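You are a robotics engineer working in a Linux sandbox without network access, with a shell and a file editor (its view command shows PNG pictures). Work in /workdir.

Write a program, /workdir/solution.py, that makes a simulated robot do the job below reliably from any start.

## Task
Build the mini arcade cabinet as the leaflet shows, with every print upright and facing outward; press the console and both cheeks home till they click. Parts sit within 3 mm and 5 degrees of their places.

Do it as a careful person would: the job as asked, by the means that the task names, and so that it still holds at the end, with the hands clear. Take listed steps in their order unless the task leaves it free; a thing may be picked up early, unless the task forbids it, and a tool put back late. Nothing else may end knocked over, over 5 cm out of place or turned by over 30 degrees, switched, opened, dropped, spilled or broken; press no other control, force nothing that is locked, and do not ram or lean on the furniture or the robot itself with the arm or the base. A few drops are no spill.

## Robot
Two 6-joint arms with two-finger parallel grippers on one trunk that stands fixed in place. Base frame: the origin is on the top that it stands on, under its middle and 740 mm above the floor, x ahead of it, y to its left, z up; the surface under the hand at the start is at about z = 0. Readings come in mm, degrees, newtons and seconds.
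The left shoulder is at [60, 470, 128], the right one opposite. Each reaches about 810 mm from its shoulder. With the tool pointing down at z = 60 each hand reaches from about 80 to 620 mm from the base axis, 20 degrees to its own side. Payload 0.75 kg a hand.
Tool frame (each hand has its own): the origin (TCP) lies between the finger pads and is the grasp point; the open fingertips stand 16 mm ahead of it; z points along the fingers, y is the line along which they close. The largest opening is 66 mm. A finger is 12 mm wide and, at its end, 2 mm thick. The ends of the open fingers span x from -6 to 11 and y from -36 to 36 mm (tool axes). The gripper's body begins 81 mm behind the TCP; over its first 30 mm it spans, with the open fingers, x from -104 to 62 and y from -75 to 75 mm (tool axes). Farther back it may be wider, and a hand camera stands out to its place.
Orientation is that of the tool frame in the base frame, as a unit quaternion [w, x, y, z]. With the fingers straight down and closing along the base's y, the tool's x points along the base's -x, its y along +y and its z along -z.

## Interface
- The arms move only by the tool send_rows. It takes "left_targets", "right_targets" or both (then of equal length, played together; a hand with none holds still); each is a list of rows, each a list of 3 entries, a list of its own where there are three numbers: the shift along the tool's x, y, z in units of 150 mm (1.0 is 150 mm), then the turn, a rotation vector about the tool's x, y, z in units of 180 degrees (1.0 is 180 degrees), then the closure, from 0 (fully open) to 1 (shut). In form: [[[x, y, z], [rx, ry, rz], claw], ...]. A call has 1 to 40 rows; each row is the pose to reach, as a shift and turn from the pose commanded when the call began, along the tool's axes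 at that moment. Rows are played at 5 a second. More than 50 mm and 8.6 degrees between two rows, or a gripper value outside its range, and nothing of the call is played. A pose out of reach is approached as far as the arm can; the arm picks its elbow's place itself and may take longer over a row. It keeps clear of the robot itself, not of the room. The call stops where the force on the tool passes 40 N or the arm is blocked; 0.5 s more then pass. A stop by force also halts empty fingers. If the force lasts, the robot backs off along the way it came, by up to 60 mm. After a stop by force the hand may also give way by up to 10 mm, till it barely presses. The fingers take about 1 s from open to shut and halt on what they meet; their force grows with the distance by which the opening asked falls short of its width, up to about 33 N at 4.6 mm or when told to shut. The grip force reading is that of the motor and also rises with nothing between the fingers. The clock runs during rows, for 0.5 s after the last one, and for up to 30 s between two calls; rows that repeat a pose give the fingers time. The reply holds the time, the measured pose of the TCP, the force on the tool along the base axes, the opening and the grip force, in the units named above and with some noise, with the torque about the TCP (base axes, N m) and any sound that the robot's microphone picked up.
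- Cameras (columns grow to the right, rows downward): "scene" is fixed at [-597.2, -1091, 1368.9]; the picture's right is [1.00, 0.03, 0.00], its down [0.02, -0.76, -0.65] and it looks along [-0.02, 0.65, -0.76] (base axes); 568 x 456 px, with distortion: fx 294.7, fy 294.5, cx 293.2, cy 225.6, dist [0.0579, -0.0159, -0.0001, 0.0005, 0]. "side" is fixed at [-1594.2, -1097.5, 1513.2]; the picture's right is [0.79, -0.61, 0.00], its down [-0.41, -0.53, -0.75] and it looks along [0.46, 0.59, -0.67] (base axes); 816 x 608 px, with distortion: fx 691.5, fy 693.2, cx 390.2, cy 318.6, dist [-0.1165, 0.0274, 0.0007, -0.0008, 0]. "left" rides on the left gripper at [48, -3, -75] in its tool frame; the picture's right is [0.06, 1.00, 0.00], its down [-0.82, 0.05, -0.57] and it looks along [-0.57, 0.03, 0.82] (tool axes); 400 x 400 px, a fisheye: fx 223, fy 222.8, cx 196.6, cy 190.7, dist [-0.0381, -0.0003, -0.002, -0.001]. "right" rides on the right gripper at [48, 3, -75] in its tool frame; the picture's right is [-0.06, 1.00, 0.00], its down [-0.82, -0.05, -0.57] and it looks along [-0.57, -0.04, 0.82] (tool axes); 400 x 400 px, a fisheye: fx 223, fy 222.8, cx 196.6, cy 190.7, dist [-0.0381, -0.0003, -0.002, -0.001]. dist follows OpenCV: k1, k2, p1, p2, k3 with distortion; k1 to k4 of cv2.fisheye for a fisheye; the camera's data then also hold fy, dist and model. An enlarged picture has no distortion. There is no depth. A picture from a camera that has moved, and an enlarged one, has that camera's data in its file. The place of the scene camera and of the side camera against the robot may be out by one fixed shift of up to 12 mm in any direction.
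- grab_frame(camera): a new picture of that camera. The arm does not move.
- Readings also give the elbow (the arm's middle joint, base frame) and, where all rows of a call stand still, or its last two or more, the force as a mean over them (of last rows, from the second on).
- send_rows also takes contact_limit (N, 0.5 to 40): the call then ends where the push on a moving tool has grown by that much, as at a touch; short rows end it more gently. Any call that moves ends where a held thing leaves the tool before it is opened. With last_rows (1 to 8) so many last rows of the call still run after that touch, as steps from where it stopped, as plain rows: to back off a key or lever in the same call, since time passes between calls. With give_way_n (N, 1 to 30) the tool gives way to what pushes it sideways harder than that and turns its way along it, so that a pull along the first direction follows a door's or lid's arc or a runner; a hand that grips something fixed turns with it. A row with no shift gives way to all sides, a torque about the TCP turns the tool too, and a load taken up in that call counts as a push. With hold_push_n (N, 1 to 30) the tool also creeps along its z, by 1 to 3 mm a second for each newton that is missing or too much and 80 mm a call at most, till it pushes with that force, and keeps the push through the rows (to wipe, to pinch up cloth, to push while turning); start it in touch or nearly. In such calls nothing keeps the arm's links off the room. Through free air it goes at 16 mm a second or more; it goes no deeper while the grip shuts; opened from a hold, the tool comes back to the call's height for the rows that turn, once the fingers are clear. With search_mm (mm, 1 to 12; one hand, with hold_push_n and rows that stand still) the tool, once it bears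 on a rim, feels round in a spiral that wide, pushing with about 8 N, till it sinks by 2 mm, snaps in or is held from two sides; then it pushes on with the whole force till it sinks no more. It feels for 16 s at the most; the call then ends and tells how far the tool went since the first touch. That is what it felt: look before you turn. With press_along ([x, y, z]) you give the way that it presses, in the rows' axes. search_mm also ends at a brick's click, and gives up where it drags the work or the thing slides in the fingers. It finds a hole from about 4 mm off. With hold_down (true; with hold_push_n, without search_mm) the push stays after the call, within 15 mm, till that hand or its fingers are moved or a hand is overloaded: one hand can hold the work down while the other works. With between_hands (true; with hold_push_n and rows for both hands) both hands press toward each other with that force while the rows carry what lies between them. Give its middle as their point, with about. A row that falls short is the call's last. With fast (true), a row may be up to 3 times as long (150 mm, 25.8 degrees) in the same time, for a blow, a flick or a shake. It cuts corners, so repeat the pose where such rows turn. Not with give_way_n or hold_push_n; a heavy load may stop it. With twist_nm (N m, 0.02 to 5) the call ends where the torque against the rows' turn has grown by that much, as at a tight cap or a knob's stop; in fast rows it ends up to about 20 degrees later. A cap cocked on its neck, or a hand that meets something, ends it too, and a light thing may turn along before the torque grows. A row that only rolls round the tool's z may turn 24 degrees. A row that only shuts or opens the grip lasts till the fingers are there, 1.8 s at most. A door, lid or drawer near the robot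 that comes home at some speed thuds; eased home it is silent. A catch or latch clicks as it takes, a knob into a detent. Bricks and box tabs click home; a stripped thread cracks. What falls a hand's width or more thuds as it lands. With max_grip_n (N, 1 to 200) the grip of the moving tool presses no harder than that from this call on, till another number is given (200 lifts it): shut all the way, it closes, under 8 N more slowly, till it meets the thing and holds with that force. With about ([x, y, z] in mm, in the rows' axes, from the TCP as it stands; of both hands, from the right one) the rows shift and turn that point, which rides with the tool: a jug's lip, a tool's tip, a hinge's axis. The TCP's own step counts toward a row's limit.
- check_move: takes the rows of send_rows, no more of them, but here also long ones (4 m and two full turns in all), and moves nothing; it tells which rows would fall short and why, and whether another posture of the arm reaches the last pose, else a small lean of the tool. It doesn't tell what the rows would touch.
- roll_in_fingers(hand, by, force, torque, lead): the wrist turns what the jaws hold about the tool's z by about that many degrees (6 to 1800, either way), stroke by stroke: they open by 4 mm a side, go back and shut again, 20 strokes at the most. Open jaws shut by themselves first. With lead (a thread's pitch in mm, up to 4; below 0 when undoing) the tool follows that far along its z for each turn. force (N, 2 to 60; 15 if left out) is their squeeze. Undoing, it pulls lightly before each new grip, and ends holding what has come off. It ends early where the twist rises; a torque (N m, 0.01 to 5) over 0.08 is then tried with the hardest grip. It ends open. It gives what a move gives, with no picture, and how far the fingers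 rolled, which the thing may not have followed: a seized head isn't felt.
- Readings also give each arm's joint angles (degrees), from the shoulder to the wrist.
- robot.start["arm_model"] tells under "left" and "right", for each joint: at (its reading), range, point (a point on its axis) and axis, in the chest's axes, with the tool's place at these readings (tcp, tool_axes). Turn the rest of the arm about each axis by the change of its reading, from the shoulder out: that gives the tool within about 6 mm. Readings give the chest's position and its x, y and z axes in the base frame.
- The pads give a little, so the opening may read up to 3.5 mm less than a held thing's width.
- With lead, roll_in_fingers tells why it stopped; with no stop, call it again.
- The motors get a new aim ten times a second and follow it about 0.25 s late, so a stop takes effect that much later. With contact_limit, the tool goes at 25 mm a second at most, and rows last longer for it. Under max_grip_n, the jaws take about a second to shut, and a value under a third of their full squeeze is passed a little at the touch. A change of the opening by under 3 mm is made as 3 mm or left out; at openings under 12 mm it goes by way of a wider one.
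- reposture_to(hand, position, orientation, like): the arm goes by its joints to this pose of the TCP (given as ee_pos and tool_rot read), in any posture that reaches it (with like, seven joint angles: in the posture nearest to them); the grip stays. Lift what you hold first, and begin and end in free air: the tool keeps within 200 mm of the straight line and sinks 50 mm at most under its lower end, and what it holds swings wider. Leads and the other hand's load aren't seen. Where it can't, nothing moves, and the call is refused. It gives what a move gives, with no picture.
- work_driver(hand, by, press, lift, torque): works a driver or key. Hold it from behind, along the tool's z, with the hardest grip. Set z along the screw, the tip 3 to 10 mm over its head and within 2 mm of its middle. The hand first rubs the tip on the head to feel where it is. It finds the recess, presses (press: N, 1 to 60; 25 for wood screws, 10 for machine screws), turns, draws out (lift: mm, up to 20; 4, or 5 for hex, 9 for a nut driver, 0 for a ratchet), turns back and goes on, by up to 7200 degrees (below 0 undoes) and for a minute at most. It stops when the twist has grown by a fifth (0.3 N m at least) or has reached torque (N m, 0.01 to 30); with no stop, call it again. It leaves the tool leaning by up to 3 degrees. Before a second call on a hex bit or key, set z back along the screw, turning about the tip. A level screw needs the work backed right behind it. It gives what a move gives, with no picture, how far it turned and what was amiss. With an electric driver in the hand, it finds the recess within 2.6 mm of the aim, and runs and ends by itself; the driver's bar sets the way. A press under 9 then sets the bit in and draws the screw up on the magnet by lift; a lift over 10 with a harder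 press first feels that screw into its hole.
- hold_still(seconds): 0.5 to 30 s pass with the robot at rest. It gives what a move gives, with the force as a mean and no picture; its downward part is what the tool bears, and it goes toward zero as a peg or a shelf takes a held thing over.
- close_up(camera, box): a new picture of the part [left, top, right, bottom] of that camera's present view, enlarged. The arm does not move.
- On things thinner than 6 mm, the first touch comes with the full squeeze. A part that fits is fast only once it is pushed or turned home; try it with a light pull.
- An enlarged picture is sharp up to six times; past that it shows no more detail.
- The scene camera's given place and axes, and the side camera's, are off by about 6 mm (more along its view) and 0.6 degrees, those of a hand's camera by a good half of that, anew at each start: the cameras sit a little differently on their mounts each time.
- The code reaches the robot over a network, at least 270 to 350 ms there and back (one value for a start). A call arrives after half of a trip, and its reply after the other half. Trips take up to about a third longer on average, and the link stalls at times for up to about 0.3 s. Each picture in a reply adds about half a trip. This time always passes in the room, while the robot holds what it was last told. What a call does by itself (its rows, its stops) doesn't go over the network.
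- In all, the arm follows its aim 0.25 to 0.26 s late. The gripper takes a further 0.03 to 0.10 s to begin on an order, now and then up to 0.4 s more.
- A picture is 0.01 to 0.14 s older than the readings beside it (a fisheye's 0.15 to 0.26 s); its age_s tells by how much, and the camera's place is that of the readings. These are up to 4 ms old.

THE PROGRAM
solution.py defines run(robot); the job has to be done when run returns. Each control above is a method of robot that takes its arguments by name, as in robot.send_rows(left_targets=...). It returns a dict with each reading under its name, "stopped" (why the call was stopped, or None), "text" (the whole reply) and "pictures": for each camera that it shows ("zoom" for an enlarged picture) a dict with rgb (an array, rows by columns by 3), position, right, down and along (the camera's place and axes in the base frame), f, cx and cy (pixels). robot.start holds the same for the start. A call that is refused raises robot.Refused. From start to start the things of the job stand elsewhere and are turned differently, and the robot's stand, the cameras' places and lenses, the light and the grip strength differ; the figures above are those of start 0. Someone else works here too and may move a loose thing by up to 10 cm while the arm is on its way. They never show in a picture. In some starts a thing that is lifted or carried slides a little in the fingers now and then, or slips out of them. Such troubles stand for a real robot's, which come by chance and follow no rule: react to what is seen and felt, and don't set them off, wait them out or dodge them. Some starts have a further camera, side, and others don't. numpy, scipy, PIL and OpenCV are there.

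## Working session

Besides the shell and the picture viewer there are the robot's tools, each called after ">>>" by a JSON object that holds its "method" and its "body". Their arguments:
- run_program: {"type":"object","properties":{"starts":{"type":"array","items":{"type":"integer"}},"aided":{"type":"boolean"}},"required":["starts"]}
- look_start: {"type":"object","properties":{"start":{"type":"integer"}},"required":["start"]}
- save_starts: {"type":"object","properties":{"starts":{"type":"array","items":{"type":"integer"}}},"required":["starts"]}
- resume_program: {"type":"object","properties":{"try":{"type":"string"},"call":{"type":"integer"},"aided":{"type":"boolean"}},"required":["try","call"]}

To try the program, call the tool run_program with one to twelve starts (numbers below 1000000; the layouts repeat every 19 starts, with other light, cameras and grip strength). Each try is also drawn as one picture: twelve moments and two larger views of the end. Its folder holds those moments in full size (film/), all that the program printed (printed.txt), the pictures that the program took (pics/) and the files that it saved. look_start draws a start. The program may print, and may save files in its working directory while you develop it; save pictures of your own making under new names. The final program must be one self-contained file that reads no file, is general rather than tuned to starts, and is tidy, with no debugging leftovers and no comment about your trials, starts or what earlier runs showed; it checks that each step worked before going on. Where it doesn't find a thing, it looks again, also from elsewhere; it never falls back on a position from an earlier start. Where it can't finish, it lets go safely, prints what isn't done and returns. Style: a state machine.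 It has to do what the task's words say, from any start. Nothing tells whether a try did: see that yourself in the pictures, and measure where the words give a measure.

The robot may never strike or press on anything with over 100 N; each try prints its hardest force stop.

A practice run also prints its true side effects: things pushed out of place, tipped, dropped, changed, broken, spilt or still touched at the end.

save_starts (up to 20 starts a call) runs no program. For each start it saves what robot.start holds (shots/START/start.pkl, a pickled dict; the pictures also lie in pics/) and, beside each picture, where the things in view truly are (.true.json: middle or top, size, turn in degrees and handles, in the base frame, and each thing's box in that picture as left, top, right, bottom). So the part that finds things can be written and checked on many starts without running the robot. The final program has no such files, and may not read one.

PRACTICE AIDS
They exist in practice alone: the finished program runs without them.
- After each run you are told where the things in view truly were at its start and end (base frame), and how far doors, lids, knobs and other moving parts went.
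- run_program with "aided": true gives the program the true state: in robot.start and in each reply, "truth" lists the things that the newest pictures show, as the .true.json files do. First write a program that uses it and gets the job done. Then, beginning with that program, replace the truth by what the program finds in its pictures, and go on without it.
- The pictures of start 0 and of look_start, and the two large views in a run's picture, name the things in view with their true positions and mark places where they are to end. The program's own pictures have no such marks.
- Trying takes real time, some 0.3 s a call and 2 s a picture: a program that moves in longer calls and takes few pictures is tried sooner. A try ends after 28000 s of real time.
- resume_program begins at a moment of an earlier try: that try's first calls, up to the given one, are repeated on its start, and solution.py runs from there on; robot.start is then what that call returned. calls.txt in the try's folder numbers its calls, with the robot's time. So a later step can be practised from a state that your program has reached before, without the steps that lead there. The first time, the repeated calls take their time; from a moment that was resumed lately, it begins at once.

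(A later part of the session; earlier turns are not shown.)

```bash
cd /workdir; cat > /tmp/a.py <<'E'
import json,glob,pickle
for s in range(19):
    T={}
    for f in glob.glob(f'shots/{s}/pics/*.true.json'):
        for t in json.load(open(f))['things']: T[t['name']]=t
    d=pickle.load(open(f'shots/{s}/start.pkl','rb'))
    print('---',s,d['left_ee_pos'],d['right_ee_pos'],d['chest position'],{k:(v['rgb'].shape[:2],v['position'].round().tolist(),v['f']) for k,v in d['pictures'].items() if k in('scene','side')})
    for n in sorted(T):
        t=T[n]
        print('   ',n,t.get('centre'),t.get('size'),t.get('yaw'),t.get('tilt'))
E
python3 /tmp/a.py
```

```text
--- 0 [303.7, 180.7, 258.1] [333.9, -113.6, 215.6] [0.2, 0.0, 128.1] {'scene': ((456, 568), [-597.0, -1091.0, 1369.0], 294.7), 'side': ((608, 816), [-1594.0, -1098.0, 1513.0], 691.5)}
    battery pack [206.0, -260.0, 22.0] [52.0, 16.0, 34.0] -90.0 0
    black side cheek [232.0, 152.0, 80.0] [10.0, 96.0, 150.0] -93.0 0
    cabinet parts tray [202.0, -260.0, 6.0] [170.0, 220.0, 11.0] -90.0 0
    cabinet plinth [250.0, -10.0, 15.0] [132.0, 124.0, 30.0] 42.0 0
    control console [270.0, -228.0, 37.0] [82.0, 44.0, 63.0] -106.0 0
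    marquee roof [136.0, -260.0, 17.0] [103.0, 59.0, 23.0] -90.0 0
    mini cabinet leaflet [517.0, -62.0, 133.0] [420.0, 193.0, 265.0] -85.0 0
    panel rack [191.0, 194.0, 10.0] [170.0, 220.0, 19.0] -93.0 0
    screen panel [119.0, 197.0, 49.0] [83.0, 4.0, 88.0] -93.0 0
    service panel [163.0, 195.0, 74.0] [83.0, 4.0, 138.0] -93.0 0
    yellow side cheek [236.0, 231.0, 80.0] [10.0, 96.0, 150.0] -93.0 0
    yellow t-shirt [349.0, 467.0, 32.0] None None None
--- 1 [374.8, 183.2, 215.6] [280.2, -68.4, 272.4] [0.2, 0.0, 127.9] {'scene': ((456, 568), [-1281.0, -722.0, 1469.0], 315.4), 'side': ((608, 816), [-1573.0, -1051.0, 968.0], 553.2)}
    battery pack [204.0, -260.0, 22.0] [52.0, 16.0, 34.0] -90.0 0
    black side cheek [237.0, 145.0, 80.0] [10.0, 96.0, 150.0] -96.0 0
    cabinet parts tray [200.0, -260.0, 6.0] [170.0, 220.0, 11.0] -90.0 0
    cabinet plinth [185.0, -29.0, 15.0] [132.0, 124.0, 30.0] -18.0 0
    control console [272.0, -260.0, 37.0] [82.0, 44.0, 63.0] -90.0 0
    marquee roof [134.0, -260.0, 17.0] [103.0, 59.0, 23.0] -90.0 0
    mini cabinet leaflet [520.0, -25.0, 133.0] [420.0, 193.0, 265.0] -87.0 0
    panel rack [198.0, 190.0, 10.0] [170.0, 220.0, 19.0] -96.0 0
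    screen panel [127.0, 198.0, 49.0] [83.0, 4.0, 88.0] -96.0 0
    service panel [171.0, 193.0, 74.0] [83.0, 4.0, 138.0] -96.0 0
    yellow filament spool [630.0, 501.0, 90.0] [190.0, 190.0, 60.0] -105.0 0
    yellow side cheek [246.0, 225.0, 80.0] [10.0, 96.0, 150.0] -96.0 0
    yellow t-shirt [349.0, 467.0, 32.0] None None None
--- 2 [351.2, 460.4, 250.2] [288.9, 8.5, 213.8] [0.1, -0.0, 128.2] {'scene': ((456, 568), [-1094.0, -693.0, 1475.0], 321.6), 'side': ((608, 816), [-378.0, -793.0, 1438.0], 448.5)}
    battery pack [204.0, -160.0, 22.0] [52.0, 16.0, 34.0] -90.0 0
    black filament spool [630.0, 605.0, 30.0] [190.0, 190.0, 60.0] -65.0 0
    black side cheek [247.0, 251.0, 80.0] [10.0, 96.0, 150.0] -81.0 0
    cabinet parts tray [200.0, -160.0, 6.0] [170.0, 220.0, 11.0] -90.0 0
    cabinet plinth [255.0, 78.0, 15.0] [132.0, 124.0, 30.0] 154.0 0
    control console [272.0, -160.0, 37.0] [82.0, 44.0, 63.0] -90.0 0
    marquee roof [134.0, -160.0, 17.0] [103.0, 59.0, 23.0] -90.0 0
    mini cabinet leaflet [501.0, 61.0, 133.0] [420.0, 193.0, 265.0] -99.0 0
    panel rack [198.0, 284.0, 10.0] [170.0, 220.0, 19.0] -81.0 0
    screen panel [127.0, 273.0, 49.0] [83.0, 4.0, 88.0] -81.0 0
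    service panel [170.0, 280.0, 74.0] [83.0, 4.0, 138.0] -81.0 0
    yellow filament spool [630.0, 601.0, 90.0] [190.0, 190.0, 60.0] -105.0 0
    yellow side cheek [234.0, 330.0, 80.0] [10.0, 96.0, 150.0] -81.0 0
    yellow t-shirt [349.0, 567.0, 32.0] None None None
--- 3 [359.3, 212.4, 216.2] [286.0, -38.9, 250.0] [-0.1, 0.0, 128.0] {'scene': ((456, 568), [-1285.0, -730.0, 1481.0], 321.0), 'side': ((608, 816), [-256.0, -860.0, 1480.0], 440.7)}
    battery pack [225.0, -288.0, 22.0] [52.0, 16.0, 34.0] -89.0 0
    black filament spool [630.0, 505.0, 30.0] [190.0, 190.0, 60.0] -65.0 0
    black side cheek [246.0, 153.0, 80.0] [10.0, 96.0, 150.0] -86.0 0
    cabinet parts tray [221.0, -289.0, 6.0] [170.0, 220.0, 11.0] -89.0 0
    cabinet plinth [216.0, -28.0, 15.0] [132.0, 124.0, 30.0] -162.0 0
    control console [293.0, -287.0, 37.0] [82.0, 44.0, 63.0] -89.0 0
    marquee roof [48.0, -211.0, 12.0] [103.0, 59.0, 23.0] -109.0 0
    mini cabinet leaflet [509.0, 0.0, 133.0] [420.0, 193.0, 265.0] -99.0 0
    panel rack [201.0, 191.0, 10.0] [170.0, 220.0, 19.0] -86.0 0
    screen panel [129.0, 186.0, 49.0] [83.0, 4.0, 88.0] -86.0 0
    service panel [173.0, 189.0, 74.0] [83.0, 4.0, 138.0] -86.0 0
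    yellow filament spool [630.0, 501.0, 90.0] [190.0, 190.0, 60.0] -105.0 0
    yellow side cheek [241.0, 233.0, 80.0] [10.0, 96.0, 150.0] -86.0 0
    yellow t-shirt [349.0, 467.0, 32.0] None None None
--- 4 [320.4, 268.9, 297.0] [287.8, -25.4, 237.3] [-0.0, -0.1, 127.9] {'scene': ((456, 568), [-1699.0, -1198.0, 1288.0], 611.5), 'side': ((608, 816), [-1068.0, -1226.0, 1093.0], 458.9)}
    battery pack [235.0, -214.0, 22.0] [52.0, 16.0, 34.0] -78.0 0
    black side cheek [237.0, 191.0, 80.0] [10.0, 96.0, 150.0] -91.0 0
    cabinet parts tray [231.0, -215.0, 6.0] [170.0, 220.0, 11.0] -78.0 0
    cabinet plinth [267.0, 11.0, 15.0] [132.0, 124.0, 30.0] 177.0 0
    control console [302.0, -199.0, 37.0] [82.0, 44.0, 63.0] -78.0 0
    marquee roof [31.0, -180.0, 12.0] [103.0, 59.0, 23.0] 109.0 0
    mini cabinet leaflet [535.0, 40.0, 133.0] [420.0, 193.0, 265.0] -96.0 0
    panel rack [195.0, 232.0, 10.0] [170.0, 220.0, 19.0] -91.0 0
    screen panel [123.0, 234.0, 49.0] [83.0, 4.0, 88.0] -91.0 0
    service panel [167.0, 233.0, 74.0] [83.0, 4.0, 138.0] -91.0 0
    yellow side cheek [239.0, 271.0, 80.0] [10.0, 96.0, 150.0] -91.0 0
    yellow t-shirt [349.0, 517.0, 32.0] None None None
--- 5 [395.6, 241.0, 216.0] [336.6, -103.1, 215.1] [-0.1, -0.0, 128.0] {'scene': ((456, 568), [-561.0, -1018.0, 1448.0], 294.6), 'side': ((608, 816), [139.0, -686.0, 1413.0], 498.7)}
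    battery pack [204.0, -260.0, 22.0] [52.0, 16.0, 34.0] -90.0 0
    black filament spool [630.0, 505.0, 30.0] [190.0, 190.0, 60.0] -65.0 0
    black side cheek [243.0, 160.0, 80.0] [10.0, 96.0, 150.0] -90.0 0
    cabinet parts tray [200.0, -260.0, 6.0] [170.0, 220.0, 11.0] -90.0 0
    cabinet plinth [236.0, 5.0, 15.0] [132.0, 124.0, 30.0] 18.0 0
    control console [272.0, -260.0, 37.0] [82.0, 44.0, 63.0] -90.0 0
    marquee roof [134.0, -260.0, 17.0] [103.0, 59.0, 23.0] -90.0 0
    mini cabinet leaflet [537.0, -47.0, 133.0] [420.0, 193.0, 265.0] -82.0 0
    panel rack [200.0, 200.0, 10.0] [170.0, 220.0, 19.0] -90.0 0
    screen panel [128.0, 200.0, 49.0] [83.0, 4.0, 88.0] -90.0 0
    service panel [172.0, 200.0, 74.0] [83.0, 4.0, 138.0] -90.0 0
    yellow filament spool [630.0, 501.0, 90.0] [190.0, 190.0, 60.0] -105.0 0
    yellow side cheek [243.0, 240.0, 80.0] [10.0, 96.0, 150.0] -90.0 0
    yellow t-shirt [349.0, 467.0, 32.0] None None None
--- 6 [296.0, 193.4, 281.3] [342.0, -84.9, 214.5] [0.0, 0.1, 128.1] {'scene': ((456, 568), [-945.0, -1053.0, 1394.0], 293.8), 'side': ((608, 816), [-148.0, -944.0, 1392.0], 457.2)}
    battery pack [204.0, -260.0, 22.0] [52.0, 16.0, 34.0] -90.0 0
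    black side cheek [235.0, 162.0, 80.0] [10.0, 96.0, 150.0] -86.0 0
    cabinet parts tray [200.0, -260.0, 6.0] [170.0, 220.0, 11.0] -90.0 0
    cabinet plinth [163.0, -6.0, 15.0] [132.0, 124.0, 30.0] 156.0 0
    control console [272.0, -260.0, 37.0] [82.0, 44.0, 63.0] -90.0 0
    marquee roof [134.0, -260.0, 17.0] [103.0, 59.0, 23.0] -90.0 0
    mini cabinet leaflet [491.0, -44.0, 133.0] [420.0, 193.0, 265.0] -74.0 0
    panel rack [190.0, 199.0, 10.0] [170.0, 220.0, 19.0] -86.0 0
    screen panel [118.0, 195.0, 49.0] [83.0, 4.0, 88.0] -86.0 0
    service panel [162.0, 197.0, 74.0] [83.0, 4.0, 138.0] -86.0 0
    yellow side cheek [230.0, 242.0, 80.0] [10.0, 96.0, 150.0] -86.0 0
    yellow t-shirt [349.0, 467.0, 32.0] None None None
--- 7 [307.4, 173.7, 251.9] [269.0, -104.2, 271.5] [-0.1, -0.0, 127.8] {'scene': ((456, 568), [-1414.0, -571.0, 1489.0], 345.2), 'side': ((608, 816), [69.0, -1038.0, 1182.0], 457.6)}
    battery pack [240.0, -301.0, 22.0] [52.0, 16.0, 34.0] -38.0 0
    black side cheek [217.0, 152.0, 80.0] [10.0, 96.0, 150.0] -103.0 0
    cabinet parts tray [185.0, -267.0, 6.0] [170.0, 220.0, 11.0] -98.0 0
    cabinet plinth [242.0, -30.0, 15.0] [132.0, 124.0, 30.0] -98.0 0
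    control console [352.0, -205.0, 32.0] [82.0, 44.0, 63.0] 84.0 0
    marquee roof [120.0, -258.0, 17.0] [103.0, 59.0, 23.0] -98.0 0
    mini cabinet leaflet [537.0, -72.0, 133.0] [420.0, 193.0, 265.0] -99.0 0
    panel rack [185.0, 200.0, 10.0] [170.0, 220.0, 19.0] -103.0 0
    screen panel [115.0, 217.0, 49.0] [83.0, 4.0, 88.0] -103.0 0
    service panel [158.0, 207.0, 74.0] [83.0, 4.0, 138.0] -103.0 0
    yellow side cheek [236.0, 229.0, 80.0] [10.0, 96.0, 150.0] -103.0 0
    yellow t-shirt [349.0, 467.0, 32.0] None None None
--- 8 [317.8, 153.6, 260.3] [346.7, -65.7, 214.3] [0.1, -0.1, 127.9] {'scene': ((456, 568), [-1273.0, -1083.0, 1193.0], 318.3), 'side': ((608, 816), [-356.0, -1206.0, 1193.0], 436.2)}
    battery pack [213.0, -316.0, 23.0] [52.0, 16.0, 34.0] -111.0 1
    black side cheek [246.0, 169.0, 80.0] [10.0, 96.0, 150.0] -90.0 0
    cabinet parts tray [200.0, -260.0, 6.0] [170.0, 220.0, 11.0] -90.0 0
    cabinet plinth [265.0, -25.0, 15.0] [132.0, 124.0, 30.0] 8.0 0
    control console [360.0, -205.0, 32.0] [82.0, 44.0, 63.0] 63.0 0
    marquee roof [23.0, -262.0, 12.0] [103.0, 59.0, 23.0] -108.0 0
    mini cabinet leaflet [523.0, -68.0, 133.0] [420.0, 193.0, 265.0] -93.0 0
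    panel rack [203.0, 209.0, 10.0] [170.0, 220.0, 19.0] -90.0 0
    screen panel [131.0, 209.0, 49.0] [83.0, 4.0, 88.0] -90.0 0
    service panel [175.0, 209.0, 74.0] [83.0, 4.0, 138.0] -90.0 0
    yellow side cheek [246.0, 249.0, 80.0] [10.0, 96.0, 150.0] -90.0 0
    yellow t-shirt [349.0, 467.0, 32.0] None None None
--- 9 [338.8, 245.2, 257.0] [346.5, -65.5, 214.6] [-0.0, -0.0, 128.1] {'scene': ((456, 568), [-1627.0, -650.0, 1295.0], 483.2), 'side': ((608, 816), [-24.0, -956.0, 1294.0], 505.0)}
    battery pack [204.0, -260.0, 22.0] [52.0, 16.0, 34.0] -90.0 0
    black side cheek [227.0, 146.0, 80.0] [10.0, 96.0, 150.0] -91.0 0
    cabinet parts tray [200.0, -260.0, 6.0] [170.0, 220.0, 11.0] -90.0 0
    cabinet plinth [176.0, -27.0, 15.0] [132.0, 124.0, 30.0] 37.0 0
    control console [266.0, -250.0, 37.0] [82.0, 44.0, 63.0] 61.0 0
    marquee roof [29.0, -229.0, 12.0] [103.0, 59.0, 23.0] 98.0 0
    mini cabinet leaflet [494.0, -48.0, 133.0] [420.0, 193.0, 265.0] -110.0 0
    panel rack [185.0, 187.0, 10.0] [170.0, 220.0, 19.0] -91.0 0
    screen panel [113.0, 187.0, 49.0] [83.0, 4.0, 88.0] -91.0 0
    service panel [157.0, 187.0, 74.0] [83.0, 4.0, 138.0] -91.0 0
    yellow filament spool [630.0, 501.0, 90.0] [190.0, 190.0, 60.0] -105.0 0
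    yellow side cheek [228.0, 226.0, 80.0] [10.0, 96.0, 150.0] -91.0 0
    yellow t-shirt [349.0, 467.0, 32.0] None None None
--- 10 [358.9, 212.7, 216.0] [321.7, -143.3, 249.2] [-0.0, 0.1, 127.9] {'scene': ((456, 568), [-882.0, -1611.0, 1332.0], 361.2), 'side': ((608, 816), [-1322.0, -1162.0, 1130.0], 457.0)}
    battery pack [204.0, -260.0, 22.0] [52.0, 16.0, 34.0] -90.0 0
    black filament spool [630.0, 505.0, 30.0] [190.0, 190.0, 60.0] -65.0 0
    black side cheek [245.0, 137.0, 80.0] [10.0, 96.0, 150.0] -81.0 0
    cabinet parts tray [200.0, -260.0, 6.0] [170.0, 220.0, 11.0] -90.0 0
    cabinet plinth [173.0, -40.0, 15.0] [132.0, 124.0, 30.0] -100.0 0
    control console [32.0, -235.0, 32.0] [82.0, 44.0, 63.0] -4.0 0
    marquee roof [134.0, -260.0, 17.0] [103.0, 59.0, 23.0] -90.0 0
    mini cabinet leaflet [519.0, -47.0, 133.0] [420.0, 193.0, 265.0] -76.0 0
    panel rack [197.0, 170.0, 10.0] [170.0, 220.0, 19.0] -81.0 0
    screen panel [126.0, 159.0, 49.0] [83.0, 4.0, 88.0] -81.0 0
    service panel [169.0, 166.0, 74.0] [83.0, 4.0, 138.0] -81.0 0
    yellow filament spool [630.0, 501.0, 90.0] [190.0, 190.0, 60.0] -105.0 0
    yellow side cheek [233.0, 216.0, 80.0] [10.0, 96.0, 150.0] -81.0 0
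    yellow t-shirt [349.0, 467.0, 32.0] None None None
--- 11 [316.9, 155.1, 288.8] [336.4, -106.0, 215.4] [0.1, 0.1, 127.9] {'scene': ((456, 568), [-1534.0, -1021.0, 1065.0], 313.8), 'side': ((608, 816), [-534.0, -1628.0, 1253.0], 556.5)}
    battery pack [221.0, -266.0, 22.0] [52.0, 16.0, 34.0] -81.0 0
    black side cheek [228.0, 169.0, 80.0] [10.0, 96.0, 150.0] -90.0 0
    cabinet parts tray [218.0, -267.0, 6.0] [170.0, 220.0, 11.0] -81.0 0
    cabinet plinth [154.0, -60.0, 15.0] [132.0, 124.0, 30.0] 154.0 0
    control console [289.0, -255.0, 37.0] [82.0, 44.0, 63.0] -81.0 0
    marquee roof [10.0, -266.0, 12.0] [103.0, 59.0, 23.0] -86.0 0
    mini cabinet leaflet [511.0, -4.0, 133.0] [420.0, 193.0, 265.0] -105.0 0
    panel rack [185.0, 209.0, 10.0] [170.0, 220.0, 19.0] -90.0 0
    screen panel [113.0, 209.0, 49.0] [83.0, 4.0, 88.0] -90.0 0
    service panel [157.0, 209.0, 74.0] [83.0, 4.0, 138.0] -90.0 0
    yellow side cheek [228.0, 249.0, 80.0] [10.0, 96.0, 150.0] -90.0 0
    yellow t-shirt [349.0, 467.0, 32.0] None None None
--- 12 [371.9, 187.7, 215.6] [345.3, -73.8, 234.8] [-0.0, 0.0, 128.0] {'scene': ((456, 568), [-272.0, -873.0, 1477.0], 312.6), 'side': ((608, 816), [-974.0, -918.0, 1479.0], 430.7)}
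    battery pack [148.0, -314.0, 22.0] [52.0, 16.0, 34.0] -102.0 0
    black filament spool [630.0, 505.0, 30.0] [190.0, 190.0, 60.0] -65.0 0
    black side cheek [243.0, 149.0, 80.0] [10.0, 96.0, 150.0] -85.0 0
    cabinet parts tray [200.0, -260.0, 6.0] [170.0, 220.0, 11.0] -90.0 0
    cabinet plinth [221.0, -26.0, 15.0] [132.0, 124.0, 30.0] 157.0 0
    control console [272.0, -260.0, 37.0] [82.0, 44.0, 63.0] -90.0 0
    marquee roof [37.0, -211.0, 12.0] [103.0, 59.0, 23.0] 86.0 0
    mini cabinet leaflet [498.0, -52.0, 133.0] [420.0, 193.0, 265.0] -81.0 0
    panel rack [197.0, 185.0, 10.0] [170.0, 220.0, 19.0] -85.0 0
    screen panel [125.0, 180.0, 49.0] [83.0, 4.0, 88.0] -85.0 0
    service panel [169.0, 183.0, 74.0] [83.0, 4.0, 138.0] -85.0 0
    yellow filament spool [630.0, 501.0, 90.0] [190.0, 190.0, 60.0] -105.0 0
    yellow side cheek [236.0, 228.0, 80.0] [10.0, 96.0, 150.0] -85.0 0
    yellow t-shirt [349.0, 467.0, 32.0] None None None
--- 13 [320.0, 149.3, 275.4] [281.4, -61.6, 245.9] [0.0, -0.1, 128.0] {'scene': ((456, 568), [-650.0, -1248.0, 1197.0], 293.9), 'side': ((608, 816), [-1622.0, -1235.0, 498.0], 456.8)}
    battery pack [204.0, -260.0, 22.0] [52.0, 16.0, 34.0] -90.0 0
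    black side cheek [217.0, 149.0, 80.0] [10.0, 96.0, 150.0] -103.0 0
    cabinet parts tray [200.0, -260.0, 6.0] [170.0, 220.0, 11.0] -90.0 0
    cabinet plinth [194.0, -24.0, 15.0] [132.0, 124.0, 30.0] 129.0 0
    control console [348.0, -206.0, 32.0] [82.0, 44.0, 63.0] -97.0 0
    marquee roof [134.0, -260.0, 17.0] [103.0, 59.0, 23.0] -90.0 0
    microswitch box [300.0, -200.0, -146.0] [84.0, 52.0, 17.0] -90.0 0
    mini cabinet leaflet [523.0, 10.0, 133.0] [420.0, 193.0, 265.0] -83.0 0
    mini gamepad [300.0, -50.0, -146.0] [110.0, 48.0, 17.0] -90.0 0
    panel rack [184.0, 198.0, 10.0] [170.0, 220.0, 19.0] -103.0 0
    screen panel [114.0, 214.0, 49.0] [83.0, 4.0, 88.0] -103.0 0
    service panel [157.0, 204.0, 74.0] [83.0, 4.0, 138.0] -103.0 0
    yellow side cheek [235.0, 227.0, 80.0] [10.0, 96.0, 150.0] -103.0 0
    yellow t-shirt [349.0, 467.0, 32.0] None None None
--- 14 [411.0, 350.5, 243.3] [350.1, -43.7, 214.4] [-0.0, 0.0, 128.1] {'scene': ((456, 568), [-1237.0, -1072.0, 1252.0], 340.0), 'side': ((608, 816), [-303.0, -1159.0, 1251.0], 415.0)}
    battery pack [233.0, -231.0, 22.0] [52.0, 16.0, 34.0] 21.0 0
    black filament spool [630.0, 505.0, 30.0] [190.0, 190.0, 60.0] -65.0 0
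    black side cheek [247.0, 168.0, 80.0] [10.0, 96.0, 150.0] -84.0 0
    cabinet parts tray [225.0, -276.0, 6.0] [170.0, 220.0, 11.0] -98.0 0
    cabinet plinth [202.0, -17.0, 15.0] [132.0, 124.0, 30.0] -92.0 0
    control console [296.0, -286.0, 37.0] [82.0, 44.0, 63.0] -98.0 0
    marquee roof [24.0, -213.0, 12.0] [103.0, 59.0, 23.0] 8.0 0
    mini cabinet leaflet [515.0, -70.0, 133.0] [420.0, 193.0, 265.0] -73.0 0
    panel rack [200.0, 204.0, 10.0] [170.0, 220.0, 19.0] -84.0 0
    screen panel [128.0, 197.0, 49.0] [83.0, 4.0, 88.0] -84.0 0
    service panel [172.0, 201.0, 74.0] [83.0, 4.0, 138.0] -84.0 0
    yellow filament spool [630.0, 501.0, 90.0] [190.0, 190.0, 60.0] -105.0 0
    yellow side cheek [239.0, 248.0, 80.0] [10.0, 96.0, 150.0] -84.0 0
    yellow t-shirt [349.0, 467.0, 32.0] None None None
--- 15 [343.4, 358.6, 320.1] [287.7, -15.0, 214.7] [0.0, -0.0, 127.9] {'scene': ((456, 568), [-1543.0, -857.0, 1173.0], 411.6), 'side': ((608, 816), [-640.0, -1345.0, 981.0], 439.3)}
    battery pack [204.0, -210.0, 22.0] [52.0, 16.0, 34.0] -90.0 0
    black side cheek [243.0, 210.0, 80.0] [10.0, 96.0, 150.0] -90.0 0
    cabinet parts tray [200.0, -210.0, 6.0] [170.0, 220.0, 11.0] -90.0 0
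    cabinet plinth [174.0, 9.0, 15.0] [132.0, 124.0, 30.0] -40.0 0
    control console [272.0, -210.0, 37.0] [82.0, 44.0, 63.0] -90.0 0
    marquee roof [134.0, -210.0, 17.0] [103.0, 59.0, 23.0] -90.0 0
    mini cabinet leaflet [549.0, 15.0, 133.0] [420.0, 193.0, 265.0] -102.0 0
    panel rack [200.0, 250.0, 10.0] [170.0, 220.0, 19.0] -90.0 0
    screen panel [128.0, 250.0, 49.0] [83.0, 4.0, 88.0] -90.0 0
    service panel [172.0, 250.0, 74.0] [83.0, 4.0, 138.0] -90.0 0
    yellow filament spool [630.0, 551.0, 90.0] [190.0, 190.0, 60.0] -105.0 0
    yellow side cheek [243.0, 290.0, 80.0] [10.0, 96.0, 150.0] -90.0 0
    yellow t-shirt [349.0, 517.0, 32.0] None None None
--- 16 [324.0, 139.8, 269.8] [322.3, -144.4, 273.6] [0.3, 0.1, 127.9] {'scene': ((456, 568), [-918.0, -1509.0, 1400.0], 368.9), 'side': ((608, 816), [-1176.0, -840.0, 1451.0], 451.6)}
    battery pack [204.0, -260.0, 22.0] [52.0, 16.0, 34.0] -90.0 0
    black side cheek [237.0, 143.0, 80.0] [10.0, 96.0, 150.0] -84.0 0
    cabinet parts tray [200.0, -260.0, 6.0] [170.0, 220.0, 11.0] -90.0 0
    cabinet plinth [200.0, -36.0, 15.0] [132.0, 124.0, 30.0] 2.0 0
    control console [272.0, -260.0, 37.0] [82.0, 44.0, 63.0] -90.0 0
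    marquee roof [134.0, -260.0, 17.0] [103.0, 59.0, 23.0] -90.0 0
    mini cabinet leaflet [492.0, -76.0, 133.0] [420.0, 193.0, 265.0] -86.0 0
    panel rack [190.0, 178.0, 10.0] [170.0, 220.0, 19.0] -84.0 0
    screen panel [119.0, 171.0, 49.0] [83.0, 4.0, 88.0] -84.0 0
    service panel [162.0, 175.0, 74.0] [83.0, 4.0, 138.0] -84.0 0
    yellow side cheek [229.0, 222.0, 80.0] [10.0, 96.0, 150.0] -84.0 0
    yellow t-shirt [349.0, 467.0, 32.0] None None None
--- 17 [377.3, 177.4, 215.3] [340.6, -90.0, 215.0] [-0.0, 0.0, 127.8] {'scene': ((456, 568), [-783.0, -1469.0, 1470.0], 381.1), 'side': ((608, 816), [-1573.0, -797.0, 1241.0], 604.9)}
    battery pack [203.0, -266.0, 22.0] [52.0, 16.0, 34.0] -90.0 0
    black side cheek [243.0, 160.0, 80.0] [10.0, 96.0, 150.0] -90.0 0
    cabinet parts tray [199.0, -266.0, 6.0] [170.0, 220.0, 11.0] -90.0 0
    cabinet plinth [261.0, -31.0, 15.0] [132.0, 124.0, 30.0] 109.0 0
    control console [281.0, -286.0, 37.0] [82.0, 44.0, 63.0] 93.0 0
    marquee roof [133.0, -266.0, 17.0] [103.0, 59.0, 23.0] -90.0 0
    mini cabinet leaflet [503.0, -17.0, 133.0] [420.0, 193.0, 265.0] -99.0 0
    panel rack [200.0, 200.0, 10.0] [170.0, 220.0, 19.0] -90.0 0
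    screen panel [128.0, 200.0, 49.0] [83.0, 4.0, 88.0] -90.0 0
    service panel [172.0, 200.0, 74.0] [83.0, 4.0, 138.0] -90.0 0
    yellow filament spool [630.0, 501.0, 90.0] [190.0, 190.0, 60.0] -105.0 0
    yellow side cheek [243.0, 240.0, 80.0] [10.0, 96.0, 150.0] -90.0 0
    yellow t-shirt [349.0, 467.0, 32.0] None None None
--- 18 [400.8, 413.4, 251.7] [395.5, -470.3, 203.2] [0.2, 0.1, 128.0] {'scene': ((456, 568), [-1504.0, 524.0, 1474.0], 455.1), 'side': ((608, 816), [-486.0, -1000.0, 1474.0], 439.3)}
    battery pack [204.0, -210.0, 22.0] [52.0, 16.0, 34.0] -90.0 0
    black filament spool [630.0, 555.0, 30.0] [190.0, 190.0, 60.0] -65.0 0
    black side cheek [240.0, 202.0, 80.0] [10.0, 96.0, 150.0] -91.0 0
    cabinet parts tray [200.0, -210.0, 6.0] [170.0, 220.0, 11.0] -90.0 0
    cabinet plinth [185.0, 30.0, 15.0] [132.0, 124.0, 30.0] 150.0 0
    control console [272.0, -180.0, 37.0] [82.0, 44.0, 63.0] -74.0 0
    marquee roof [134.0, -210.0, 17.0] [103.0, 59.0, 23.0] -90.0 0
    mini cabinet leaflet [495.0, 37.0, 133.0] [420.0, 193.0, 265.0] -77.0 0
    mug [640.0, -530.0, 48.0] [116.0, 78.0, 95.0] -50.0 0
    panel rack [198.0, 243.0, 10.0] [170.0, 220.0, 19.0] -91.0 0
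    screen panel [126.0, 244.0, 49.0] [83.0, 4.0, 88.0] -91.0 0
    service panel [170.0, 243.0, 74.0] [83.0, 4.0, 138.0] -91.0 0
    yellow filament spool [630.0, 551.0, 90.0] [190.0, 190.0, 60.0] -105.0 0
    yellow side cheek [241.0, 282.0, 80.0] [10.0, 96.0, 150.0] -91.0 0
    yellow t-shirt [349.0, 517.0, 32.0] None None None
```

```bash
cd /workdir; mkdir -p v; cat > /tmp/a.py <<'E'
import pickle,numpy as np,cv2
ims=[]
for s in range(6):
    d=pickle.load(open(f'shots/{s}/start.pkl','rb'))
    ims.append(np.hstack([d['pictures'][k]['rgb'][::-1,::-1] for k in('left','right')]))
im=np.vstack([np.hstack(ims[i:i+2]) for i in (0,2,4)])
cv2.imwrite('v/a.png',im[...,::-1])
E
python3 /tmp/a.py
```

```text
(no output)
```

View /workdir/v/a.png

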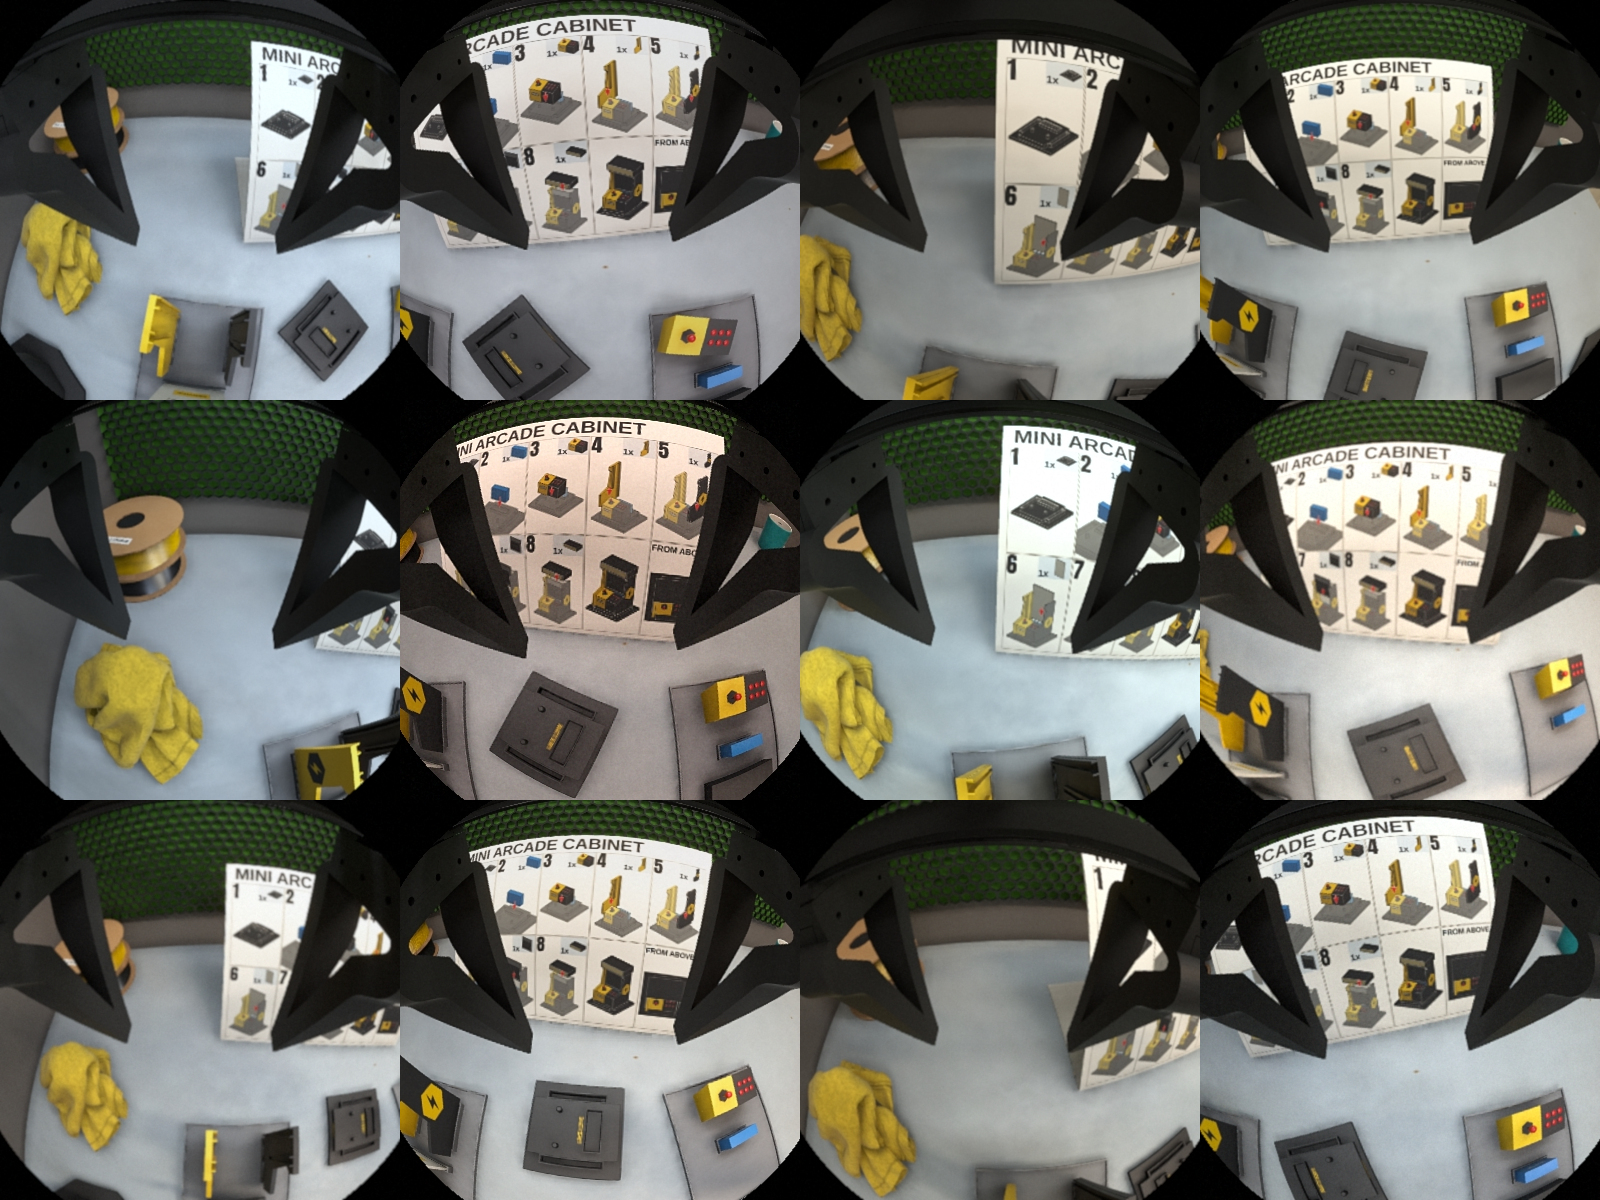

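```bash
cd /workdir; cat > solution.py <<'E'
import numpy as np, cv2, pickle, time
def run(robot):
    print([m for m in dir(robot) if not m.startswith('_')])
    out=[]
    for box in [(100,270,200,370),(180,270,280,370),(100,160,200,260),(180,150,280,250),(250,250,350,350),(210,0,340,130),(50,0,150,100)]:
        t=time.time()
        r=robot.close_up(camera='right',box=list(box))
        print(time.time()-t,r['text'],{k:v for k,v in r['pictures']['zoom'].items() if k!='rgb'},r['pictures']['zoom']['rgb'].shape)
        out.append(r['pictures']['zoom'])
    for box in [(70,250,170,350),(70,150,170,250)]:
        r=robot.close_up(camera='left',box=list(box))
        out.append(r['pictures']['zoom'])
    r=robot.close_up(camera='scene',box=[395,180,495,295])
    print(r['text'],{k:v for k,v in r['pictures']['zoom'].items() if k!='rgb'},r['pictures']['zoom']['rgb'].shape)
    r=robot.close_up(camera='side',box=[510,190,690,335])
    print(r['text'],{k:v for k,v in r['pictures']['zoom'].items() if k!='rgb'},r['pictures']['zoom']['rgb'].shape)
    t=time.time()
    r=robot.send_rows(right_targets=[[[0,0,-0.1],[0,0,0],0]])
    print(time.time()-t,r['text'],r.keys(),r['pictures'].keys())
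    r=robot.hold_still(seconds=0.5)
    print(r['text'],r.keys(),r['pictures'].keys())
    r=robot.grab_frame(camera='right')
    print(r['text'],r.keys(),r['pictures'].keys())
    print(r.get('truth'))
    r=robot.check_move(right_targets=[[[0,0,-0.1],[0,0,0],0],[[0,5,-0.1],[0,0,0],0]])
    print(r)
E
```

```text
(no output)
```

>>> {"method": "run_program", "body": {"starts": [0], "aided": true}}

```text
start 0: the program ran to its end; ended at 10 s after 15 calls; force stops 0; side effects: none; picture: runs/002_start0/film.png
truly, at the start (base frame, mm): cabinet plinth middle [250.0, -10.0, 15.0], turned 42.0 degrees; battery pack middle [206.0, -260.0, 22.0], turned -90.0 degrees; service panel middle [163.0, 195.0, 74.0], turned -93.0 degrees; screen panel middle [119.0, 197.0, 49.0], turned -93.0 degrees; marquee roof middle [136.0, -260.0, 17.0], turned -90.0 degrees; control console middle [270.0, -228.0, 37.0], turned -106.0 degrees; yellow side cheek middle [236.0, 231.0, 80.0], turned -93.0 degrees; black side cheek middle [232.0, 152.0, 80.0], turned -93.0 degrees; mini cabinet leaflet middle [517.0, -62.0, 133.0], turned -85.0 degrees; panel rack middle [191.0, 194.0, 10.0], turned -93.0 degrees; cabinet parts tray middle [202.0, -260.0, 6.0], turned -90.0 degrees; yellow t-shirt middle [349.0, 467.0, 32.0], its own corners (two of the hem, then the upper outer ends) [[345.0, 546.0, 1.0], [353.0, 474.0, 1.0], [251.0, 418.0, 1.0], [426.0, 522.0, 1.0]], the middle of its top edge [327.0, 383.0, 5.0], 20% lying open
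truly, at the end (base frame, mm): cabinet plinth middle [250.0, -10.0, 15.0], turned 42.0 degrees; battery pack middle [206.0, -260.0, 22.0], turned -90.0 degrees; service panel middle [163.0, 195.0, 74.0], turned -93.0 degrees; screen panel middle [119.0, 197.0, 49.0], turned -93.0 degrees; marquee roof middle [136.0, -260.0, 17.0], turned -90.0 degrees; control console middle [270.0, -228.0, 37.0], turned -106.0 degrees; yellow side cheek middle [236.0, 231.0, 80.0], turned -93.0 degrees; black side cheek middle [232.0, 152.0, 80.0], turned -93.0 degrees; mini cabinet leaflet middle [517.0, -62.0, 133.0], turned -85.0 degrees; panel rack middle [191.0, 194.0, 10.0], turned -93.0 degrees; cabinet parts tray middle [202.0, -260.0, 6.0], turned -90.0 degrees; yellow t-shirt middle [349.0, 467.0, 32.0], its own corners (two of the hem, then the upper outer ends) [[345.0, 546.0, 1.0], [353.0, 474.0, 1.0], [251.0, 418.0, 1.0], [426.0, 522.0, 1.0]], the middle of its top edge [327.0, 383.0, 5.0], 20% lying open
': [[232.0, 420.0, 8.0], [305.0, 368.0, 2.0], [449.0, 538.0, 4.0], [400.0, 568.0, 4.0]], 'top_z': 111.0, 'own_corners': [[345.0, 546.0, 1.0], [353.0, 474.0, 1.0], [251.0, 418.0, 1.0], [426.0, 522.0, 1.0]], 'lies_open': 0.2, 'neck': [327.0, 383.0, 5.0]}]
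{'stopped': None, 'text': 'right hand would fall short: row 2 (row 2: the arm is stretched; short by 675.0 mm and 0.0 degrees; no clear posture reaches the last pose from here)', 'right hand would fall short': 'row 2 (row 2: the arm is stretched; short by 675.0 mm and 0.0 degrees; no clear posture reaches the last pose from here)', 'truth': [{'name': 'cabinet plinth', 'centre': [250.0, -10.0, 15.0], 'size': [132.0, 124.0, 30.0], 'yaw': 42.0, 'tilt': 0, 'foot_top_z': [0.0, 30.0]}, {'name': 'battery pack', 'centre': [206.0, -260.0, 22.0], 'size': [52.0, 16.0, 34.0], 'yaw': -90.0, 'tilt': 0, 'foot_top_z': [5.0, 39.0]}, {'name': 'service panel', 'centre': [163.0, 195.0, 74.0], 'size': [83.0, 4.0, 138.0], 'yaw': -93.0, 'tilt': 0, 'foot_top_z': [5.0, 143.0]}, {'name': 'screen panel', 'centre': [119.0, 197.0, 49.0], 'size': [83.0, 4.0, 88.0], 'yaw': -93.0, 'tilt': 0, 'foot_top_z': [5.0, 93.0]}, {'name': 'marquee roof', 'centre': [136.0, -260.0, 17.0], 'size': [103.0, 59.0, 23.0], 'yaw': -90.0, 'tilt': 0, 'foot_top_z': [5.0, 28.0]}, {'name': 'control console', 'centre': [270.0, -228.0, 37.0], 'size': [82.0, 44.0, 63.0], 'yaw': -106.0, 'tilt': 0, 'foot_top_z': [5.0, 68.0]}, {'name': 'yellow side cheek', 'centre': [236.0, 231.0, 80.0], 'size': [10.0, 96.0, 150.0], 'yaw': -93.0, 'tilt': 0, 'foot_top_z': [5.0, 155.0]}, {'name': 'black side cheek', 'centre': [232.0, 152.0, 80.0], 'size': [10.0, 96.0, 150.0], 'yaw': -93.0, 'tilt': 0, 'foot_top_z': [5.0, 155.0]}, {'name': 'mini cabinet leaflet', 'centre': [517.0, -62.0, 133.0], 'size': [420.0, 193.0, 265.0], 'yaw': -85.0, 'tilt': 0, 'foot_top_z': [0.0, 265.0]}, {'name': 'panel rack', 'centre': [191.0, 194.0, 10.0], 'size': [170.0, 220.0, 19.0], 'yaw': -93.0, 'tilt': 0, 'foot_top_z': [0.0, 19.0]}, {'name': 'cabinet parts tray', 'centre':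 [202.0, -260.0, 6.0], 'size': [170.0, 220.0, 11.0], 'yaw': -90.0, 'tilt': 0, 'foot_top_z': [0.0, 11.0]}, {'name': 'yellow t-shirt', 'centre': [349.0, 467.0, 32.0], 'corners': [[232.0, 420.0, 8.0], [305.0, 368.0, 2.0], [449.0, 538.0, 4.0], [400.0, 568.0, 4.0]], 'top_z': 111.0, 'own_corners': [[345.0, 546.0, 1.0], [353.0, 474.0, 1.0], [251.0, 418.0, 1.0], [426.0, 522.0, 1.0]], 'lies_open': 0.2, 'neck': [327.0, 383.0, 5.0]}], 'pictures': {}}
```

```bash
cd /workdir; ls -R runs; cut -c1-900 runs/002_start0/printed.txt; cat runs/002_start0/calls.txt
```

```text
runs:
002_start0

runs/002_start0:
calls.txt
film
film.png
pics
printed.txt
solution.py

runs/002_start0/film:
00_0s.png
01_0s.png
02_0s.png
03_6s.png
04_6s.png
05_6s.png
06_6s.png
07_6s.png
08_6s.png
09_10s.png
10_10s.png
11_10s.png

runs/002_start0/pics:
000_left.json
000_left.png
000_right.json
000_right.png
000_scene.json
000_scene.png
000_side.json
000_side.png
001_zoom.json
001_zoom.png
002_zoom.json
002_zoom.png
003_zoom.json
003_zoom.png
004_zoom.json
004_zoom.png
005_zoom.json
005_zoom.png
006_zoom.json
006_zoom.png
007_zoom.json
007_zoom.png
008_zoom.json
008_zoom.png
009_zoom.json
009_zoom.png
010_zoom.json
010_zoom.png
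012_zoom.json
012_zoom.png
015_right.json
015_right.png
['Refused', 'start']
1.3305160999298096 2.10 times; it has an f, cx and cy of its own {'position': array([ 287. , -110.7,  290.1]), 'right': array([ 0.0543,  0.9985, -0.0114]), 'down': array([ 0.8219, -0.0382,  0.5684]), 'along': array([ 0.5671, -0.0403, -0.8227]), 'f': 468.3, 'cx': 349.7, 'cy': -175.1, 'age_s': 0.204} (400, 400, 3)
1.0600063800811768 2.21 times; it has an f, cx and cy of its own {'position': array([ 286.9, -110.7,  290.1]), 'right': array([ 0.0542,  0.9985, -0.0109]), 'down': array([ 0.8223, -0.0385,  0.5678]), 'along': array([ 0.5665, -0.0399, -0.8231]), 'f': 491.9, 'cx': 88.8, 'cy': -184.5, 'age_s': 0.232} (400, 400, 3)
1.159064769744873 3.57 times; it has an f, cx and cy of its own {'position': array([ 286.9, -110.7,  290.1]), 'right': array([ 0.0543,  0.9985, -0.011 ]), 'down': array([ 0.8223, -0.0385,  0.5677]), 'along': array([ 0.5664, -0.0399, -0.8231]), 'f': 797.1, 'cx': 387.3, 'cy': 120.3, 'age_s': 0.232} (400, 400, 3)
1.1766386032104492 3.70 times; it has an f, cx and cy of its own {'position': array([ 286.9, -110.7,  290.1]), 'right': array([ 0.0543,  0.9985, -0.011 ]), 'down': array([ 0.8224, -0.0385,  0.5677]), 'along': array([ 0.5664, -0.0399, -0.8232]), 'f': 824.9, 'cx': 63.7, 'cy': 161.3, 'age_s': 0.226} (400, 400, 3)
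1.0167837142944336 1.90 times; it has an f, cx and cy of its own {'position': array([ 286.9, -110.7,  290.1]), 'right': array([ 0.0543,  0.9985, -0.011 ]), 'down': array([ 0.8224, -0.0385,  0.5676]), 'along': array([ 0.5663, -0.0399, -0.8232]), 'f': 422.7, 'cx': -102.7, 'cy': -118.4, 'age_s': 0.217} (400, 400, 3)
1.7569966316223145 0.86 times; it has an f, cx and cy of its own {'position': array([ 286.9, -110.7,  290.1]), 'right': array([ 0.0544,  0.9985, -0.011 ]), 'down': array([ 0.8224, -0.0385,  0.5676]), 'along': array([ 0.5663, -0.04  , -0.8232]), 'f': 192.1, 'cx': -12.1, 'cy': 411.7, 'age_s': 0.23} (400, 400, 3)
1.1750550270080566 0.94 times; it has an f, cx and cy of its own {'position': array([ 286.9, -110.7,  290.1]), 'right': array([ 0.0544,  0.9985, -0.011 ]), 'down': array([ 0.8225, -0.0385,  0.5675]), 'along': array([ 0.5662, -0.04  , -0.8233]), 'f': 208.6, 'cx': 447.1, 'cy': 447.1, 'age_s': 0.224} (400, 400, 3)
3.97 times; it has an f, cx and cy of its own {'position': array([ -597.2, -1091. ,  1368.9]), 'right': array([0.9996, 0.0278, 0.    ]), 'down': array([ 0.021 , -0.7557, -0.6546]), 'along': array([-0.0182,  0.6543, -0.756 ]), 'f': 1171.0, 'cx': -308.0, 'cy': 179.6, 'age_s': 0.035} (453, 568, 3)
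4.08 times; it has an f, cx and cy of its own {'position': array([-1594.2, -1097.5,  1513.2]), 'right': array([ 0.7897, -0.6135,  0.    ]), 'down': array([-0.4082, -0.5253, -0.7466]), 'along': array([ 0.4581,  0.5896, -0.6653]), 'f': 2818.8, 'cx': -465.3, 'cy': 537.7, 'age_s': 0.035} (606, 816, 3)
0.890904426574707 time: 7.5
left_ee_pos: [303.6, 180.6, 257.9]
left_tool_rot: [-0.005, 0.002, 1.0, 0.006]
left_ft_force: [0.1, -1.0, 1.1]
left_ft_torque: [0.11, 0.01, 0.02]
left_width: 65.9
left_grip_force: 0.1
left_joint angles: [49.9, 4.6, 0.0, 78.6, 0.0, 97.7, 49.6]
left_elbow: [114.0, 406.0, 422.2]
right_ee_pos: [332.3, -114.3, 230.2]
right_tool_rot: [-0.005, -0.002, 1.0, -0.006]
right_ft_force: [-5.6, -7.4, -4.9]
right_ft_torque: [0.18, -0.04, 0.03]
right_width: 65.9
right_grip_force: 0.0
right_joint angles: [52.5, 18.9, 0.0, 63.9, 0.1, 98.1, 52.3]
right_elbow: [152.8, -348.0, 393.0]
right joints allow a turn about the tool's z of: [120.0, -220.0]
chest position: [0.2, 0.0, 128.1]
chest axes: [[1.0, 0.0, 0.0], [0.0, 1.0, 0.0], [0.0, 0.0, 1.0]] dict_keys(['stopped', 'text', 'time', 'left_ee_pos', 'left_tool_rot', 'left_ft_force', 'left_ft_torque', 'left_width', 'left_grip_force', 'left_joint angles', 'left_elbow', 'right_ee_pos', 'right_tool_rot', 'right_ft_force', 'right_ft_torque', 'right_width', 'right_grip_force', 'right_joint angles', 'right_elbow', "right joints allow a turn about the tool's z of", 'chest position', 'chest axes', 'truth', 'pictures']) dict_keys([])
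time: 8.9
left_ee_pos: [303.6, 180.6, 257.9]
left_tool_rot: [-0.005, 0.002, 1.0, 0.006]
left_ft_force: [-0.3, -0.2, 0.3]
left_mean force: [0.26, -0.72, 0.54]
left_ft_torque: [0.1, 0.0, 0.03]
left_width: 65.9
left_grip_force: 0.2
left_joint angles: [49.9, 4.6, 0.0, 78.6, 0.0, 97.7, 49.6]
left_elbow: [114.0, 406.0, 422.2]
right_ee_pos: [332.0, -113.9, 230.7]
right_tool_rot: [-0.004, -0.002, 1.0, -0.005]
right_ft_force: [-4.9, -5.8, -4.6]
right_mean force: [-5.25, -6.77, -5.0]
right_ft_torque: [0.19, -0.1, 0.06]
right_width: 65.9
right_grip_force: 0.1
right_joint angles: [52.6, 18.9, 0.0, 63.8, 0.1, 98.1, 52.3]
right_elbow: [152.8, -348.0, 393.0]
chest position: [0.2, 0.0, 128.1]
chest axes: [[1.0, 0.0, 0.0], [0.0, 1.0, 0.0], [0.0, 0.0, 1.0]] dict_keys(['stopped', 'text', 'time', 'left_ee_pos', 'left_tool_rot', 'left_ft_force', 'left_mean force', 'left_ft_torque', 'left_width', 'left_grip_force', 'left_joint angles', 'left_elbow', 'right_ee_pos', 'right_tool_rot', 'right_ft_force', 'right_mean force', 'right_ft_torque', 'right_width', 'right_grip_force', 'right_joint angles', 'right_elbow', 'chest position', 'chest axes', 'truth', 'pictures']) dict_keys([])
taken dict_keys(['stopped', 'text', 'taken', 'truth', 'pictures']) dict_keys(['right'])
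[{'name': 'cabinet plinth', 'centre': [250.0, -10.0, 15.0], 'size': [132.0, 124.0, 30.0], 'yaw': 42.0, 'tilt': 0, 'foot_top_z': [0.0, 30.0]}, {'name': 'battery pack', 'centre': [206.0, -260.0, 22.0], 'size': [52.0, 16.0, 34.0], 'yaw': -90.0, 'tilt': 0, 'foot_top_z': [5.0, 39.0]}, {'name': 'service panel', 'centre': [163.0, 195.0, 74.0], 'size': [83.0, 4.0, 138.0], 'yaw': -93.0, 'tilt': 0, 'foot_top_z': [5.0, 143.0]}, {'name': 'screen panel', 'centre': [119.0, 197.0, 49.0], 'size': [83.0, 4.0, 88.0], 'yaw': -93.0, 'tilt': 0, 'foot_top_z': [5.0, 93.0]}, {'name': 'marquee roof', 'centre': [136.0, -260.0, 17.0], 'size': [103.0, 59.0, 23.0], 'yaw': -90.0, 'tilt': 0, 'foot_top_z': [5.0, 28.0]}, {'name': 'control console', 'centre': [270.0, -228.0, 37.0], 'size': [82.0, 44.0, 63.0], 'yaw': -106.0, 'tilt': 0, 'foot_top_z': [5.0, 68.0]}, {'name': 'yellow side cheek', 'centre': [236.0, 231.0, 80.0
{'stopped': None, 'text': 'right hand would fall short: row 2 (row 2: the arm is stretched; short by 675.0 mm and 0.0 degrees; no clear posture reaches the last pose from here)', 'right hand would fall short': 'row 2 (row 2: the arm is stretched; short by 675.0 mm and 0.0 degrees; no clear posture reaches the last pose from here)', 'truth': [{'name': 'cabinet plinth', 'centre': [250.0, -10.0, 15.0], 'size': [132.0, 124.0, 30.0], 'yaw': 42.0, 'tilt': 0, 'foot_top_z': [0.0, 30.0]}, {'name': 'battery pack', 'centre': [206.0, -260.0, 22.0], 'size': [52.0, 16.0, 34.0], 'yaw': -90.0, 'tilt': 0, 'foot_top_z': [5.0, 39.0]}, {'name': 'service panel', 'centre': [163.0, 195.0, 74.0], 'size': [83.0, 4.0, 138.0], 'yaw': -93.0, 'tilt': 0, 'foot_top_z': [5.0, 143.0]}, {'name': 'screen panel', 'centre': [119.0, 197.0, 49.0], 'size': [83.0, 4.0, 88.0], 'yaw': -93.0, 'tilt': 0, 'foot_top_z': [5.0, 93.0]},
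1 0.3 s close_up
2 0.8 s close_up
3 1.4 s close_up
4 2.0 s close_up
5 2.6 s close_up
6 3.2 s close_up
7 3.7 s close_up
8 4.3 s close_up
9 4.9 s close_up
10 5.5 s close_up
11 6.3 s close_up
12 7.5 s send_rows
13 8.9 s hold_still
14 9.3 s grab_frame
15 9.9 s check_move
```

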